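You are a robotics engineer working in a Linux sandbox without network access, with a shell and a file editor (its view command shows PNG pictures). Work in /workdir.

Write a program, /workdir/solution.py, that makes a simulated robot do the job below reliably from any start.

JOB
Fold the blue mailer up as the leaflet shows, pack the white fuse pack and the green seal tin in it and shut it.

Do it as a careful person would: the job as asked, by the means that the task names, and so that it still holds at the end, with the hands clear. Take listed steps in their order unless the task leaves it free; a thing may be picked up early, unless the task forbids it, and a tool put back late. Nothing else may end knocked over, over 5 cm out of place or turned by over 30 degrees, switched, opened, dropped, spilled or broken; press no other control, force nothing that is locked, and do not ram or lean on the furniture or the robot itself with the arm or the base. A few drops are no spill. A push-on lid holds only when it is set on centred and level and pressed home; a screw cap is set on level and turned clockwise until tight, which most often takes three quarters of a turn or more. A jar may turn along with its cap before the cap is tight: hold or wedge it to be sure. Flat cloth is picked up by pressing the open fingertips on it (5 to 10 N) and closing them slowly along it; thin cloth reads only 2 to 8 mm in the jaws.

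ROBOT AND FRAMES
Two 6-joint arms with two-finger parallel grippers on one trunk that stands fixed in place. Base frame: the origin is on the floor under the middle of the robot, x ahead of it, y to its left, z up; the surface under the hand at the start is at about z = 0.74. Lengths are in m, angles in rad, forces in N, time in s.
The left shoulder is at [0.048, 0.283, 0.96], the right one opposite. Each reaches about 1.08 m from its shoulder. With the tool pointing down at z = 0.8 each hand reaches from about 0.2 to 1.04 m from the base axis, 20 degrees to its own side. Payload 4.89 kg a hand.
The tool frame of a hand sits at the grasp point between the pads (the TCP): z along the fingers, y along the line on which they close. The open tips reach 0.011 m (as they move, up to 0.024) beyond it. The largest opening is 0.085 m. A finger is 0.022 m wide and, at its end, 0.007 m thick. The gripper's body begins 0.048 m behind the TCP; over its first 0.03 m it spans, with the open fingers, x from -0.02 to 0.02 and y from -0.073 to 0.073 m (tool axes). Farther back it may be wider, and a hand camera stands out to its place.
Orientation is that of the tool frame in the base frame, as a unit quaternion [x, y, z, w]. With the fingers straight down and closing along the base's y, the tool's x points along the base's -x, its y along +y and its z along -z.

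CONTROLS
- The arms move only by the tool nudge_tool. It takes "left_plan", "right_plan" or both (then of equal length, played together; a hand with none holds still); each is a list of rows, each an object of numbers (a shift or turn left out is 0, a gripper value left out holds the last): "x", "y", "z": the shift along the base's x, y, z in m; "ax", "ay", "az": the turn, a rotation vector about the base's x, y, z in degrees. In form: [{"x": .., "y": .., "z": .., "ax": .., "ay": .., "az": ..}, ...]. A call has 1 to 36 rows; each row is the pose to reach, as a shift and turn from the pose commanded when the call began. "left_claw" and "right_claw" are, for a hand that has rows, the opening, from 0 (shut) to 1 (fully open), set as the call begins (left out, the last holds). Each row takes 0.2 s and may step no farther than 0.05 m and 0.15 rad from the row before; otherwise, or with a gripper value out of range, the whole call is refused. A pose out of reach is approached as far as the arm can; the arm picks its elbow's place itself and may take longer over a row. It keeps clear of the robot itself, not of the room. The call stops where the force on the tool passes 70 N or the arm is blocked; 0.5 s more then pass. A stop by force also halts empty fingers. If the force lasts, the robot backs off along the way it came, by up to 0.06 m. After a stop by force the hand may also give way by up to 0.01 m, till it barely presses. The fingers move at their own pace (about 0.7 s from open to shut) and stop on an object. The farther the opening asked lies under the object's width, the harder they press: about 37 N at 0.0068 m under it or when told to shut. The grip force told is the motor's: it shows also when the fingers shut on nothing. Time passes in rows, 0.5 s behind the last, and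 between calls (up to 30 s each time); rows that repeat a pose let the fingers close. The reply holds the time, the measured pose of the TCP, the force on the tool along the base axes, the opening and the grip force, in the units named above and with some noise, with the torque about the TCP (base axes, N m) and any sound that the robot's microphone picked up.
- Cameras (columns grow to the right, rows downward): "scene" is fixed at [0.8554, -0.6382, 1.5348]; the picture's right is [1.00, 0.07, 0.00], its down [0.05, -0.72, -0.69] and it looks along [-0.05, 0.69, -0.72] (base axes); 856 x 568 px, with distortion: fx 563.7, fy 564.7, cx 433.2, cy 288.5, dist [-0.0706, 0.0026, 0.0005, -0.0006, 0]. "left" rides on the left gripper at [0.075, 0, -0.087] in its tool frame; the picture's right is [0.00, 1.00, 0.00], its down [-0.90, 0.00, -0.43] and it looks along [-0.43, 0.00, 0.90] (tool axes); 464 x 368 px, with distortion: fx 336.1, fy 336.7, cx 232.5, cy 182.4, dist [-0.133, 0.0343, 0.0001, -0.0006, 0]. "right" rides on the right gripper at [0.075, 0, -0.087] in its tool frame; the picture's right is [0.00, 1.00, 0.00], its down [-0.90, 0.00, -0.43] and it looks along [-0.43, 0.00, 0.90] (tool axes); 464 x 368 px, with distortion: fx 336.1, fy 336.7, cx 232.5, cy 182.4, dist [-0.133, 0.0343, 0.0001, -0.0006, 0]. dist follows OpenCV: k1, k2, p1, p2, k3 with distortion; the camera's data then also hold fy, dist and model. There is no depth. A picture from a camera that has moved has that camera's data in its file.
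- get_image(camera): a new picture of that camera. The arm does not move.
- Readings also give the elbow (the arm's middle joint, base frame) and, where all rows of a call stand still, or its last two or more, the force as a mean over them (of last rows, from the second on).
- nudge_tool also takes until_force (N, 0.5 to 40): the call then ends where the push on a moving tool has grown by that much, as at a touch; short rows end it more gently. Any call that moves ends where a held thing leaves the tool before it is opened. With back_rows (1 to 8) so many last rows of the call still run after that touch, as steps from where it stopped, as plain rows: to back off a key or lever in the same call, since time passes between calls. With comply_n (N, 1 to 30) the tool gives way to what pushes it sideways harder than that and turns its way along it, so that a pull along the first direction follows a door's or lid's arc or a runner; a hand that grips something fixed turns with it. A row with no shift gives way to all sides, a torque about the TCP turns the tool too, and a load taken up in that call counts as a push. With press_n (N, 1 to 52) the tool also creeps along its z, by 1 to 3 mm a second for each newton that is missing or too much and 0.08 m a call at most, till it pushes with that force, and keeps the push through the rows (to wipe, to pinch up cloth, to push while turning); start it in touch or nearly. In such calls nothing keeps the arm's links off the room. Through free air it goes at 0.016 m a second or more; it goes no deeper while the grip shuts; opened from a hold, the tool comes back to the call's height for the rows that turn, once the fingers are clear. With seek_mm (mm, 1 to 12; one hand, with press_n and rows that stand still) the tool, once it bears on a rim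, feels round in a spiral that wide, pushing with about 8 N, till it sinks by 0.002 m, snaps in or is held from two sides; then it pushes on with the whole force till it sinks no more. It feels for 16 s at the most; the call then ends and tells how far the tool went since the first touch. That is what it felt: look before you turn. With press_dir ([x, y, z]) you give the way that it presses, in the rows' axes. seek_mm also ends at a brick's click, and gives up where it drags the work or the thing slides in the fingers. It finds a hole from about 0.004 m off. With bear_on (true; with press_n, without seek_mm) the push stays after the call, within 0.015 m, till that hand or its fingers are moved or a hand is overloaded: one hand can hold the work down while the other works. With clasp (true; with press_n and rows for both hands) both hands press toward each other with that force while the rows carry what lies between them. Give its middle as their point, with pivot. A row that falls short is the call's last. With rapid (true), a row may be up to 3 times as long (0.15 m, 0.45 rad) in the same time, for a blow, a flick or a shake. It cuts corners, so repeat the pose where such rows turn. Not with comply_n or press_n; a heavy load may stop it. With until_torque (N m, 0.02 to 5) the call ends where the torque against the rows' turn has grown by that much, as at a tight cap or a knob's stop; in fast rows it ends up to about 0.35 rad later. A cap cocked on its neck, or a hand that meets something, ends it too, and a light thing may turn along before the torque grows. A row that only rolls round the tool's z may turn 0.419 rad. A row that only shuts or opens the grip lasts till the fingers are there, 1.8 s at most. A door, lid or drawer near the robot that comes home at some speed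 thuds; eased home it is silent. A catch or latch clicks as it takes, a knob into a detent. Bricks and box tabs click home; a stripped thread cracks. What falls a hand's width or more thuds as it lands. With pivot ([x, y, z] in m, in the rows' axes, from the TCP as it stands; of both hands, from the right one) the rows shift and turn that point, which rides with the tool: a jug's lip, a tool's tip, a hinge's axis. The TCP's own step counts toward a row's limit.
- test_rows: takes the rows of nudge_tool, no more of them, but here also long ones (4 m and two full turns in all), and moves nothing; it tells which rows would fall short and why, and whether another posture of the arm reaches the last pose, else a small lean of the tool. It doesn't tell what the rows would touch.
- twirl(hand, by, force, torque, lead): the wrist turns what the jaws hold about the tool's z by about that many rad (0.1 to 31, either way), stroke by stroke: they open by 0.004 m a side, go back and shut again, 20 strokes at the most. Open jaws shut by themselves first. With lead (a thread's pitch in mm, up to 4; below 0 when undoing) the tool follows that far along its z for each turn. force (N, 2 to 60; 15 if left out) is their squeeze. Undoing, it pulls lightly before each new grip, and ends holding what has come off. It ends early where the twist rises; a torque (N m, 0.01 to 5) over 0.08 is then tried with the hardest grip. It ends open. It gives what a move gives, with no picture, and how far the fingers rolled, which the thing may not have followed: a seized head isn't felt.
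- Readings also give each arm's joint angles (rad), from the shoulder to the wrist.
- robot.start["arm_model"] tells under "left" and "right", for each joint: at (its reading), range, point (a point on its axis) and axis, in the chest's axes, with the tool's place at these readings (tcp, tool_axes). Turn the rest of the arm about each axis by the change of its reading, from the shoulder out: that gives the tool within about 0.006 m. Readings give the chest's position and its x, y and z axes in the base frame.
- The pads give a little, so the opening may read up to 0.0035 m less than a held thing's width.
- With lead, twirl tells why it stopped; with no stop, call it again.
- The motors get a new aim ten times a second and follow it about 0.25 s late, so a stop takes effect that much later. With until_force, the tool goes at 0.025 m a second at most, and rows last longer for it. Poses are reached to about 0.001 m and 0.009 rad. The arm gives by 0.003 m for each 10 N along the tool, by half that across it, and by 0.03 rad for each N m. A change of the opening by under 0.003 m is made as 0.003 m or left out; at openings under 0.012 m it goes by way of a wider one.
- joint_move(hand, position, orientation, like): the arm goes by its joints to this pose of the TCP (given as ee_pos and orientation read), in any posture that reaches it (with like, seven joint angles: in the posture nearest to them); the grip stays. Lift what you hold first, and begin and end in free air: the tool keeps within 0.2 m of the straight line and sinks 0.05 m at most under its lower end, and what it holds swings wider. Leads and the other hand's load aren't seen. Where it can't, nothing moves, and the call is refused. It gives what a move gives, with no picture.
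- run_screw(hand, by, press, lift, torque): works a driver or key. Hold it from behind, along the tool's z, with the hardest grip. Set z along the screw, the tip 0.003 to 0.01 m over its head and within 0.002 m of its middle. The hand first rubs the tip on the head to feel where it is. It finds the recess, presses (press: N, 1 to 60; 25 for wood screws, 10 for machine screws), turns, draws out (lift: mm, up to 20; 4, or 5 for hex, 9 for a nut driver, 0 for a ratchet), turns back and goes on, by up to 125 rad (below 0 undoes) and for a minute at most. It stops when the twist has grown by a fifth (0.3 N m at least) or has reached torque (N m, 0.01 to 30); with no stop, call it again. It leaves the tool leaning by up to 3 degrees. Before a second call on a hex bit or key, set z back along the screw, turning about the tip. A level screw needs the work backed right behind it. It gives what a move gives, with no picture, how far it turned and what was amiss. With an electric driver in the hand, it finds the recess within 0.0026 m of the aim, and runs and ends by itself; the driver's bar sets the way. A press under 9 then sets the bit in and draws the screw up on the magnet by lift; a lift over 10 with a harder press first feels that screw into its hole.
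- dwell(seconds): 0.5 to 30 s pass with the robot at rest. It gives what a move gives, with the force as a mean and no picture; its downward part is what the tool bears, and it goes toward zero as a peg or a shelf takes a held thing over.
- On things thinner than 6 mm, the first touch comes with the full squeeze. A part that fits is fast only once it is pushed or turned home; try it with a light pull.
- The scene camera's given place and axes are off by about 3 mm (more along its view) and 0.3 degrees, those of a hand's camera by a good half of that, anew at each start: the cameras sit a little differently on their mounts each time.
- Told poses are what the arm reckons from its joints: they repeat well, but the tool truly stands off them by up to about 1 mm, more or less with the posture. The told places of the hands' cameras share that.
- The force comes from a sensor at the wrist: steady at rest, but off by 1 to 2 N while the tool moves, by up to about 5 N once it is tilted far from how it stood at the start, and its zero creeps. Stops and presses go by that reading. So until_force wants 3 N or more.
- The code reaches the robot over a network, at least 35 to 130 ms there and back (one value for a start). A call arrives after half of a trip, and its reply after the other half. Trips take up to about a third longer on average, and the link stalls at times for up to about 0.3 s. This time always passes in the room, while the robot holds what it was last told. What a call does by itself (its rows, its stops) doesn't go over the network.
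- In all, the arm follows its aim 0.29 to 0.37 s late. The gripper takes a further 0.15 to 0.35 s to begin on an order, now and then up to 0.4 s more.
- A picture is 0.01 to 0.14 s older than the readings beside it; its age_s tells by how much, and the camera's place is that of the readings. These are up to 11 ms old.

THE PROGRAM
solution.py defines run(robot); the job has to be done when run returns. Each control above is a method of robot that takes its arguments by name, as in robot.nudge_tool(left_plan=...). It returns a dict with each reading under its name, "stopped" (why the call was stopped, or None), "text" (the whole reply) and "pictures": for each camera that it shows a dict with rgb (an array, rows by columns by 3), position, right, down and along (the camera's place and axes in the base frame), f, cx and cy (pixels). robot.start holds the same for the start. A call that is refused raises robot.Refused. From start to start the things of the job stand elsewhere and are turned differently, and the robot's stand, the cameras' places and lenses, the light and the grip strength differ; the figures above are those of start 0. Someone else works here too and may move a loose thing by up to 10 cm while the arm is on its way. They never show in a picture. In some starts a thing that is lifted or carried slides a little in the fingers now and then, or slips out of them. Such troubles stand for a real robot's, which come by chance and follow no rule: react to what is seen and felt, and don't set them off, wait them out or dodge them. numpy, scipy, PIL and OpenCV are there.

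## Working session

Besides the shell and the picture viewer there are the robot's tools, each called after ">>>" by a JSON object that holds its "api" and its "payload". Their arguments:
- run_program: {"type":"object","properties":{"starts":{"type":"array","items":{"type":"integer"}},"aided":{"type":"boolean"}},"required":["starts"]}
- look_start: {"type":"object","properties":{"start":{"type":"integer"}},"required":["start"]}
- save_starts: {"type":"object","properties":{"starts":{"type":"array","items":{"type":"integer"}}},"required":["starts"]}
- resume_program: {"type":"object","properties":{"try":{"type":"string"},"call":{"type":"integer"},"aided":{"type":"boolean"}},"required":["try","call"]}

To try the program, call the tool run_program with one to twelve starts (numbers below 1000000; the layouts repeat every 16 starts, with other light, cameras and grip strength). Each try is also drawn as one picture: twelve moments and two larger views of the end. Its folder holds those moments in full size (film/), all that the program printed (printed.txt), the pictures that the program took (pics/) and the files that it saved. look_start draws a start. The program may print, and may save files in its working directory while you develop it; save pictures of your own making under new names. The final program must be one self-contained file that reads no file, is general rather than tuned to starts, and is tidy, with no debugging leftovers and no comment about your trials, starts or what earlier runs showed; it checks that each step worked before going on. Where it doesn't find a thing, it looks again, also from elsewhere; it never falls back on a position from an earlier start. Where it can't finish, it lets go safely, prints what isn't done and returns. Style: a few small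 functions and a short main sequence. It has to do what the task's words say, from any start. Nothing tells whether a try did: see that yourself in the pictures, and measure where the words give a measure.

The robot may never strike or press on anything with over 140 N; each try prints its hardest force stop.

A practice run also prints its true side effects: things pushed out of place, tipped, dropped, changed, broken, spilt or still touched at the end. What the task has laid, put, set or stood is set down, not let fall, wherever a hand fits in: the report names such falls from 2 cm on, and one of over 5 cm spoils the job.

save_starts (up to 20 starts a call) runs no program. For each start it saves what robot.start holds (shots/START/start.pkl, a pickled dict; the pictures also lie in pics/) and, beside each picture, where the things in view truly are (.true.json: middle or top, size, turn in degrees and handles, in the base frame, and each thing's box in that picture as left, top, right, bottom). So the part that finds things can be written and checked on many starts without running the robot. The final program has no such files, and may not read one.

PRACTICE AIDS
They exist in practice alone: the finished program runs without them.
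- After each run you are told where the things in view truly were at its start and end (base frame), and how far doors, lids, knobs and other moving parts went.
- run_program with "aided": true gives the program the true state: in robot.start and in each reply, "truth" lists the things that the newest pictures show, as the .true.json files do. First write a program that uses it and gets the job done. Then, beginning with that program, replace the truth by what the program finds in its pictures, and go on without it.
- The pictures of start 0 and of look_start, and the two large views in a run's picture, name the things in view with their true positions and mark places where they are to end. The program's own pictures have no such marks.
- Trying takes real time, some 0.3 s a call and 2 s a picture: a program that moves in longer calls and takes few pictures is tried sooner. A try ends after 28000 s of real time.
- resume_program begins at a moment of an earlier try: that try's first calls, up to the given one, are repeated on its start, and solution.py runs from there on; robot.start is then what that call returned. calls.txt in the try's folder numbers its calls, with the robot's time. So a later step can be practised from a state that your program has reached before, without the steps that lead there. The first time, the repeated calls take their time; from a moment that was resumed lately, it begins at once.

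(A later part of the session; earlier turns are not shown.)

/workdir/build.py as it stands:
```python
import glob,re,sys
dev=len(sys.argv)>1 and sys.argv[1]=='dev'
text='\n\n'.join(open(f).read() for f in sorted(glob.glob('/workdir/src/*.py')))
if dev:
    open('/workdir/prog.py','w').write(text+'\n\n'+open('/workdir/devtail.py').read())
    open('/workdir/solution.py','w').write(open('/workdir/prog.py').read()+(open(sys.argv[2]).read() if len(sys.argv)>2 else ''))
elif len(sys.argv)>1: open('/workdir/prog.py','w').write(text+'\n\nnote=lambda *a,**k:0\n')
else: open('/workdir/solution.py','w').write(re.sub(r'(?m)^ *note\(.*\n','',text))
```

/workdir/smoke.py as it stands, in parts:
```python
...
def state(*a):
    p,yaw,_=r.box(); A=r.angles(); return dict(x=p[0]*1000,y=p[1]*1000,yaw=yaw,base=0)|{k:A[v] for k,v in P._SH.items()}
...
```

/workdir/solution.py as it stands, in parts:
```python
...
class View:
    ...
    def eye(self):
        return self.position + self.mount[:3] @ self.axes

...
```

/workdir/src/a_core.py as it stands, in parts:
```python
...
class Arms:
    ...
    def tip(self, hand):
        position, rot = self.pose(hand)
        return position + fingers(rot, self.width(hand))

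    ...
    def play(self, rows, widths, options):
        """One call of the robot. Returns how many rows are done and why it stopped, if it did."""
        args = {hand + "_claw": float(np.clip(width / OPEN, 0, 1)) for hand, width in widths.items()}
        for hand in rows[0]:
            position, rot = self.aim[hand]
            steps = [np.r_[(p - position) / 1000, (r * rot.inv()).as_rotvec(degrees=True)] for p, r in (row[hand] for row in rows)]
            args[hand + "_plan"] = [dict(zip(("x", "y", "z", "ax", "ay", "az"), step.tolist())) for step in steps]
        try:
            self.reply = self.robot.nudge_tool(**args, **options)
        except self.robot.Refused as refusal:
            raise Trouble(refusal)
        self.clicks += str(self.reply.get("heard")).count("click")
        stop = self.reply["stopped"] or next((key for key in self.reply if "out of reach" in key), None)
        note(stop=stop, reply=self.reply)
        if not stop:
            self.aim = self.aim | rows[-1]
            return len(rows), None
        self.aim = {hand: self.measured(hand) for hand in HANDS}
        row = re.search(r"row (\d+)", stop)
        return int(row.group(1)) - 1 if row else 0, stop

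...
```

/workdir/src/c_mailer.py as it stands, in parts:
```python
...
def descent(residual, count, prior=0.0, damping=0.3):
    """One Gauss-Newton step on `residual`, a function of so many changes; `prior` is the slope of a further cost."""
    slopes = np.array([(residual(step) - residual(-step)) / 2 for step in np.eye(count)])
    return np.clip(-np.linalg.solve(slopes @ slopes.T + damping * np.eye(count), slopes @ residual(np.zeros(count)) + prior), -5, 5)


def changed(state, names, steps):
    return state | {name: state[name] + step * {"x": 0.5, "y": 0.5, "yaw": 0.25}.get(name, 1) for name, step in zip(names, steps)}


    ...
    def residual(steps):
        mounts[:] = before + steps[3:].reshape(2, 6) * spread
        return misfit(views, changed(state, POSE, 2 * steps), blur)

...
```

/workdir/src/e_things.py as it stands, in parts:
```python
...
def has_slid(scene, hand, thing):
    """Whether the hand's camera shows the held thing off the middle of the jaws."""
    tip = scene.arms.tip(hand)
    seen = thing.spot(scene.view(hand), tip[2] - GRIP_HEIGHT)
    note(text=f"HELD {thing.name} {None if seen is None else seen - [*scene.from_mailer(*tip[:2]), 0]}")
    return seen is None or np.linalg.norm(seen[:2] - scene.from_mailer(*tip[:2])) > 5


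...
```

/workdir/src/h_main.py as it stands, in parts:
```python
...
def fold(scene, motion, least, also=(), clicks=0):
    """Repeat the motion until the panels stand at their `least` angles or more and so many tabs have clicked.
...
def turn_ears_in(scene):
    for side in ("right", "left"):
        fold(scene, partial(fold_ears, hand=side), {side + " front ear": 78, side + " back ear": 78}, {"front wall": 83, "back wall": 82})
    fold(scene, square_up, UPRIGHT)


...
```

```bash
cd /workdir && python3 - <<'E'
def sub(p, old, new):
    s=open(p).read(); assert s.count(old)==1, (p, old, s.count(old)); open(p,'w').write(s.replace(old,new))
sub('src/e_things.py','''*tip[:2])) > 5''','''*tip[:2])) > 6''')
sub('src/a_core.py','''            steps = [np.r_[(p - position) / 1000, (r * rot.inv()).as_rotvec(degrees=True)] for p, r in (row[hand] for row in rows)]
''','''            poses = (row[hand] for row in rows)
            steps = [np.r_[(p - position) / 1000, (r * rot.inv()).as_rotvec(degrees=True)] for p, r in poses]
''')
sub('src/c_mailer.py','''    return np.clip(-np.linalg.solve(slopes @ slopes.T + damping * np.eye(count), slopes @ residual(np.zeros(count)) + prior), -5, 5)
''','''    step = -np.linalg.solve(slopes @ slopes.T + damping * np.eye(count), slopes @ residual(np.zeros(count)) + prior)
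    return np.clip(step, -5, 5)
''')
sub('src/c_mailer.py','''    return state | {name: state[name] + step * {"x": 0.5, "y": 0.5, "yaw": 0.25}.get(name, 1) for name, step in zip(names, steps)}
''','''    scale = {"x": 0.5, "y": 0.5, "yaw": 0.25}
    return state | {name: state[name] + step * scale.get(name, 1) for name, step in zip(names, steps)}
''')
sub('src/h_main.py','''        fold(scene, partial(fold_ears, hand=side), {side + " front ear": 78, side + " back ear": 78}, {"front wall": 83, "back wall": 82})
''','''        least = {side + " front ear": 78, side + " back ear": 78}
        fold(scene, partial(fold_ears, hand=side), least, {"front wall": 83, "back wall": 82})
''')
E
python3 build.py && diff /tmp/final_064.py solution.py; awk 'length>130' solution.py | wc -l; timeout 500 python3 smoke.py 2>&1 | tail -4; md5sum solution.py; cp solution.py /tmp/final_071.py
```

```text
168c168,169
<             steps = [np.r_[(p - position) / 1000, (r * rot.inv()).as_rotvec(degrees=True)] for p, r in (row[hand] for row in rows)]
---
>             poses = (row[hand] for row in rows)
>             steps = [np.r_[(p - position) / 1000, (r * rot.inv()).as_rotvec(degrees=True)] for p, r in poses]
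424c425,426
<     return np.clip(-np.linalg.solve(slopes @ slopes.T + damping * np.eye(count), slopes @ residual(np.zeros(count)) + prior), -5, 5)
---
>     step = -np.linalg.solve(slopes @ slopes.T + damping * np.eye(count), slopes @ residual(np.zeros(count)) + prior)
>     return np.clip(step, -5, 5)
428c430,431
<     return state | {name: state[name] + step * {"x": 0.5, "y": 0.5, "yaw": 0.25}.get(name, 1) for name, step in zip(names, steps)}
---
>     scale = {"x": 0.5, "y": 0.5, "yaw": 0.25}
>     return state | {name: state[name] + step * scale.get(name, 1) for name, step in zip(names, steps)}
678a682,688
> def has_slid(scene, hand, thing):
>     """Whether the hand's camera shows the held thing off the middle of the jaws."""
>     tip = scene.arms.tip(hand)
>     seen = thing.spot(scene.view(hand), tip[2] - GRIP_HEIGHT)
>     return seen is None or np.linalg.norm(seen[:2] - scene.from_mailer(*tip[:2])) > 6
> 
> 
686,687c696,702
<     carry(arms, hand, thing, moved(arms.pose(hand), x=g * max(0, 255 - g * x)), *way[:2])
<     carry(arms, hand, thing, *way[2:])
---
>     carry(arms, hand, thing, moved(arms.pose(hand), x=g * max(0, 255 - g * x)), way[0])
>     for k in (1, 2):
>         carry(arms, hand, thing, way[k])
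>         if has_slid(scene, hand, thing):
>             carry(arms, hand, thing, *way[k - 1::-1])
>             raise Trouble(f"the {thing.name} has slid in the jaws")
>     carry(arms, hand, thing, way[3])
743a759,760
>         if not is_inside(scene, thing):
>             centre_box(scene)
846c863
<     above = at([SIDE[hand] * 120, -20, 290], DOWN)
---
>     above = at([SIDE[hand] * 120, min(-20, pose[0][1] - 50), 290], DOWN)
1002,1007c1019,1024
< def push_in(scene):
<     """Push the box back from the table's edge with two fingers on its front wall."""
<     arms, rot = scene.arms, from_front(20)
<     for _ in range(3):
<         missing = max(scene.edge + 92, 705) - scene.mailer["x"]
<         if missing < 25:
---
> def centre_box(scene):
>     """Take the box by its front wall and slide it until it stands square before the robot, clear of the table's edge."""
>     arms, goal = scene.arms, (max(scene.edge + 92, 705), 0)
>     pose = at([0, -59, 36], from_front(0, 90), 3)
>     for _ in range(4):
>         if np.linalg.norm(scene.from_mailer(0, 0) - goal) < 25 and abs(wrap(scene.mailer["yaw"] + 90)) < 6:
1009,1014c1026,1030
<         with arms.trying():
<             arms.go("right", at([0, -100, 90], rot, 70), at([0, -85, 18], rot, 70), width=70)
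<             arms.go("right", at([0, missing - 71, 18], rot, 70), speed=40)
<             arms.go("right", at([0, missing - 91, 18], rot, 70), at([0, missing - 111, 90], rot, 70))
<         scene.locate(near=scene.from_mailer(0, missing))
<     raise Stuck("the box still overhangs the table")
---
>         with arms.trying(), edge_held(arms, "right", pose, 29):
>             arms.set_frame(*goal, -90)
>             arms.go("right", pose, speed=40, spin=15)
>         scene.locate(near=goal)
>     raise Stuck("the box did not come to stand square on the table")
1149c1165,1166
<         fold(scene, partial(fold_ears, hand=side), {side + " front ear": 78, side + " back ear": 78}, {"front wall": 83, "back wall": 82})
---
>         least = {side + " front ear": 78, side + " back ear": 78}
>         fold(scene, partial(fold_ears, hand=side), least, {"front wall": 83, "back wall": 82})
1164d1180
<     push_in(scene)
1173a1190
>     centre_box(scene)
0
  File "/workdir/smoke.py", line 28, in <module>
    _n=P.note
       ^^^^^^
AttributeError: module 'P' has no attribute 'note'
d5dc15da01a1bebf786056e79311f320  solution.py
```

```bash
cd /workdir && sed -n 1,8p smoke.py | cut -c1-200; python3 build.py dev && timeout 550 python3 smoke.py 2>&1 | tail -3 | cut -c1-200; python3 build.py; cmp solution.py /tmp/final_071.py && echo same
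```

```text
"""Run solution.py (dev build) in my own model, with faked vision and things."""
import os,sys,numpy as np,sim,importlib.util
sp=importlib.util.spec_from_file_location('P','/workdir/solution.py'); P=importlib.util.module_from_spec(sp); sp.loader.exec_module(P)
os.makedirs('/tmp/w',exist_ok=True); os.chdir('/tmp/w'); os.system('rm -f log.txt states.pk')
class S(sim.Sim):
    items={'pack':np.array([750.,314,30]),'tin':np.array([734.,-315,0])}; held={}; nl=0
    def reply(s,stop):
        o=super().reply(stop)
Backing off: a finger came down on the card's edge
Backing off: a finger came down on the card's edge
Stopped: the right lid wing did not stay in place. Not done: fold the wings and the tuck flap; shut the lid
same
```

```bash
cd /workdir && sed -n 8,60p smoke.py | cut -c1-220; grep -E "LOC|PRINT|STEP|HELD" /tmp/w/log.txt | tail -32 | cut -c1-120
```

```text
        o=super().reply(stop)
        for h in P.HANDS:
            p=o[h+'_ee_pos']*1000; o[h+'_finger_force']=0; R=sim.Rot.from_quat(o[h+'_orientation']); p=p+R.apply([0,0,22])
            for k,w in (('pack',.045),('tin',.054)):
                if s.claw[h[0]]==0 and s.was[h[0]]>w and np.hypot(*(p[:2]-s.items[k][:2]))<6 and p[2]<752: s.held[h]=k
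                if s.held.get(h)==k:
                    if s.claw[h[0]]>0: del s.held[h]
                    else: o[h+'_grip_width']=w; o[h+'_finger_force']=37; s.items[k]=np.r_[p[:2],P.bearing(-R.apply([1,0,0]))*(k=='pack')]
            if h not in s.held and s.claw[h[0]]==0 and p[2]<752 and abs(p[0]-s.items['pack'][0])<9 and 0<s.items['pack'][1]-p[1]<34.5: s.items['pack'][1]=p[1]+34.5
        s.was=dict(s.claw)
        if len(s.latched)>s.nl: o['heard']='click, click'; s.nl+=1
        return o
    was={'l':0,'r':0}
    def nudge_tool(s,until_force=None,**k): return super().nudge_tool(until_force=until_force and until_force+10,**k)
    def get_image(s,camera): return dict(pictures={camera:None})
r=S(c=(.70,.02),yaw=-110,edge=.58)
def state(*a):
    p,yaw,_=r.box(); A=r.angles(); return dict(x=p[0]*1000,y=p[1]*1000,yaw=yaw,base=0)|{k:A[v] for k,v in P._SH.items()}
_V=__import__("lidv").last("057_start46")[0][1]; P.View=lambda *a:_V; P.fitted=P.calibrated=state; P.agreement=lambda *a:1; P.table_edge=lambda v:580.; P._dump=lambda *a:0
P.PACK=P.PACK._replace(spot=lambda v,f:r.items['pack'].copy()); P.TIN=P.TIN._replace(spot=lambda v,f:r.items['tin'].copy())
_n=P.note
def note(**k):
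    _n(**k)
    if 'state' in k or ('reply' in k and r.warn):
        if r.warn or r.hits: P._log('      ',r.warn,{a:round(v) for a,v in r.hits.items() if v>2 and '.' in a and '.pad' not in a})
        r.warn={}; r.hits={}
    if k.get('step')==5: r.m.body('base').mass[0]+=.15
P.note=note
try: P.run(r)
finally: os.system('cut -c1-260 log.txt')
9 LOC [ 700.   20. -110.] err None ag 1.00  edges [580. 580.] mounts [0. 0. 0. 0. 0. 0. 0. 0. 0. 0. 0. 0.]  t=4.70999999
38 LOC [ 700.   20. -110.] err None ag 1.00    t=35.40999999999731
38 STEP 1 raise the front and back walls
47 LOC [694.5  -2.9 -81.8] err None ag 1.00    t=46.11000000001039
57 LOC [602.4   1.7 -94.2] err None ag 1.00    t=58.51000000002554
67 LOC [608.1  -0.8 -88.2] err None ag 1.00    t=68.9100000000208
77 LOC [608.1   0.2 -90.5] err None ag 1.00    t=79.10999999999703
94 LOC [608.8   0.7 -90.4] err None ag 1.00 B=90   t=125.50999999988889
109 LOC [608.8   0.6 -90.2] err None ag 1.00 F=98 B=89 Lfe=-2 Rfe=-2   t=166.310000000066
109 STEP 2 turn the ears in
132 LOC [608.8   1.  -89.9] err None ag 1.00 Rfe=99 Rbe=98 F=86 B=83   t=213.4100000002909
155 LOC [608.7   0.7 -89.9] err None ag 1.00 Lfe=98 Lbe=97 F=86 B=81   t=260.5100000005158
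176 LOC [608.9   0.7 -89.8] err None ag 1.00 F=90 B=90   t=292.21000000066715
176 STEP 3 lock the side walls
205 LOC [608.6   0.5 -89.6] err None ag 1.00 Lo=90 Lt=90 Li=90 F=89 B=88   t=330.91000000085194
234 LOC [608.7   0.7 -89.7] err None ag 1.00 Ro=90 Rt=90 Ri=90 F=89 B=87   t=369.6100000010367
234 STEP 4 pack the fuse pack and the seal tin
245 LOC [704.9   0.  -90. ] err None ag 1.00    t=388.7100000011279
255    HELD fuse pack [-0.  0.  0.] l[0 0 0]w45 r[0 0 0]w0
257    HELD fuse pack [-0.  0.  0.] l[0 0 0]w45 r[0 0 0]w0
267 LOC [704.9   0.  -90. ] err None ag 1.00    t=413.6100000012468
284    HELD seal tin [ 0.2 -0.   0. ] l[0 0 0]w0 r[0 0 0]w54
286    HELD seal tin [ 0.2 -0.   0. ] l[0 0 0]w0 r[0 0 0]w54
296 LOC [704.9   0.  -90. ] err None ag 1.00    t=449.3100000014173
296 STEP 5 fold the wings and the tuck flap
299 PRINT Backing off: a finger came down on the card's edge
308 LOC [704.9   0.  -90. ] err None ag 1.00 Rw=0 lid=-1   t=467.9100000015061
311 PRINT Backing off: a finger came down on the card's edge
320 LOC [704.9   0.  -90. ] err None ag 1.00 Rw=0 lid=-1   t=486.5100000015949
323 PRINT Backing off: a finger came down on the card's edge
332 LOC [704.9   0.  -90. ] err None ag 1.00 Rw=0 lid=-2   t=505.1100000016837
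334 PRINT Stopped: the right lid wing did not stay in place. Not done: fold the wings and the tuck flap; shut the lid
```

```bash
cd /workdir && grep -E "^(2[3-4][0-9]|29[0-9]|30[0-9]) " /tmp/w/log.txt | cut -c1-250; grep -n "until_force" sim.py | cut -c1-220
```

```text
234 LOC [608.7   0.7 -89.7] err None ag 1.00 Ro=90 Rt=90 Ri=90 F=89 B=87   t=369.6100000010367
234        {} {}
234 STEP 4 pack the fuse pack and the seal tin
245 LOC [704.9   0.  -90. ] err None ag 1.00    t=388.7100000011279
245        {} {}
247    saw fuse pack [710. 400.   0.] err None
249    saw fuse pack [710. 400.   0.] err None
293    saw seal tin [703.2 -24.    0. ] err None
293    seal tin in mailer at [24.  -1.8 90. ] l[0 0 0]w0 r[0 0 0]w-0
296 LOC [704.9   0.  -90. ] err None ag 1.00    t=449.3100000014173
296        {} {}
296 STEP 5 fold the wings and the tuck flap
299 PRINT Backing off: a finger came down on the card's edge
308 LOC [704.9   0.  -90. ] err None ag 1.00 Rw=0 lid=-1   t=467.9100000015061
308        {} {}
119:    def nudge_tool(s,until_force=None,**kw):
127:            if until_force and any(np.linalg.norm(s.F[h]-F0[h])>until_force for h in P): stop='the force on the tool changed by as much as was asked'
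```

```bash
cd /workdir && python3 build.py dev && cp solution.py /tmp/dev_071.py && python3 build.py && sed -e "s#/workdir/solution.py#/tmp/dev_071.py#" -e "s#^try: P.run(r)#_p=P.print\ndef pp(*a):\n    _p(*a); P._log('DBG',{k:round(v) for k,v in r.angles().items()}, r.box(), {a:round(v) for a,v in r.hits.items() if v>2}, r.F)\nP.print=pp\ntry: P.run(r)#" smoke.py > /tmp/smoke2.py && PYTHONPATH=/workdir timeout 550 python3 /tmp/smoke2.py 2>&1 | grep DBG | head -2 | cut -c1-700; sed -n 112,132p sim.py | cut -c1-200; cmp solution.py /tmp/final_071.py && echo same
```

```text
                if z<.03: s.warn['low '+h]=min(s.warn.get('low '+h,99),round(z*1000))
    def reply(s,stop):
        o={'stopped':stop,'text':'','clock':s.d.time,'pictures':{}}
        for h,n in (('l','left'),('r','right')):
            b=s.d.body(h); o[n+'_ee_pos']=b.xpos.copy(); o[n+'_orientation']=np.roll(b.xquat,-1); o[n+'_contact_force']=s.F[h]; o[n+'_grip_width']=s.width(h)
            o[n+'_joint angles']=np.insert(s.arm[h].q,2,0)
        return o
    def nudge_tool(s,until_force=None,**kw):
        P={n[0]:kw[n+'_plan'] for n in ('left','right') if n+'_plan' in kw}; base=dict(s.cmd); F0=dict(s.F); stop=None
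        for n in ('left','right'):
            if n+'_claw' in kw: s.claw[n[0]]=kw[n+'_claw']*.085
        for i in range(len(list(P.values())[0])):
            new={h:(base[h][0]+[P[h][i].get(k,0) for k in 'xyz'],Rot.from_rotvec([P[h][i].get(k,0) for k in ('ax','ay','az')],degrees=True)*base[h][1]) for h in P}
            for h in P: assert np.linalg.norm(new[h][0]-s.cmd[h][0])<.0501 and (new[h][1]*s.cmd[h][1].inv()).magnitude()<.42
            s.run(.2,new)
            if until_force and any(np.linalg.norm(s.F[h]-F0[h])>until_force for h in P): stop='the force on the tool changed by as much as was asked'
            if any(np.linalg.norm(s.F[h])>70 for h in 'lr'): stop='the force on the tool passed its limit'
            if stop:
                for h in P: b=s.d.body(h); s.cmd[h]=(b.xpos.copy(),Rot.from_quat(np.roll(b.xquat,-1)))
                break
        s.run(.5,{}); return s.reply(stop)
same
```

```bash
cd /workdir && sed -i -e 's/^def pp(\*a):/def pp(*a,**kw):/' -e 's/^    _p(\*a); P._log/    _p(*a,**kw); kw or P._log/' /tmp/smoke2.py && PYTHONPATH=/workdir timeout 550 python3 /tmp/smoke2.py 2>&1 | grep -E "DBG|Error" | head -2 | cut -c1-700
```

```text
ModuleNotFoundError: No module named 'cv2'
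```

```bash
cd /workdir && cp /tmp/smoke2.py smoke2.py && timeout 550 python3 smoke2.py 2>&1 | grep -E "DBG|Error|PRINT" | head -3 | cut -c1-700; rm smoke2.py
```

```text
299 PRINT Backing off: a finger came down on the card's edge
299 DBG {'F': 90, 'B': 83, 'lid': -1, 'tuck': 0, 'Rfe': 90, 'Rbe': 90, 'Ro': 90, 'Rt': 90, 'Ri': 90, 'Rw': 0, 'Lfe': 90, 'Lbe': 90, 'Lo': 90, 'Lt': 90, 'Li': 90, 'Lw': 0} (array([0.7, 0. , 0.7]), np.float64(-90.00163246313407), np.float64(0.006467714686125963)
311 PRINT Backing off: a finger came down on the card's edge
```

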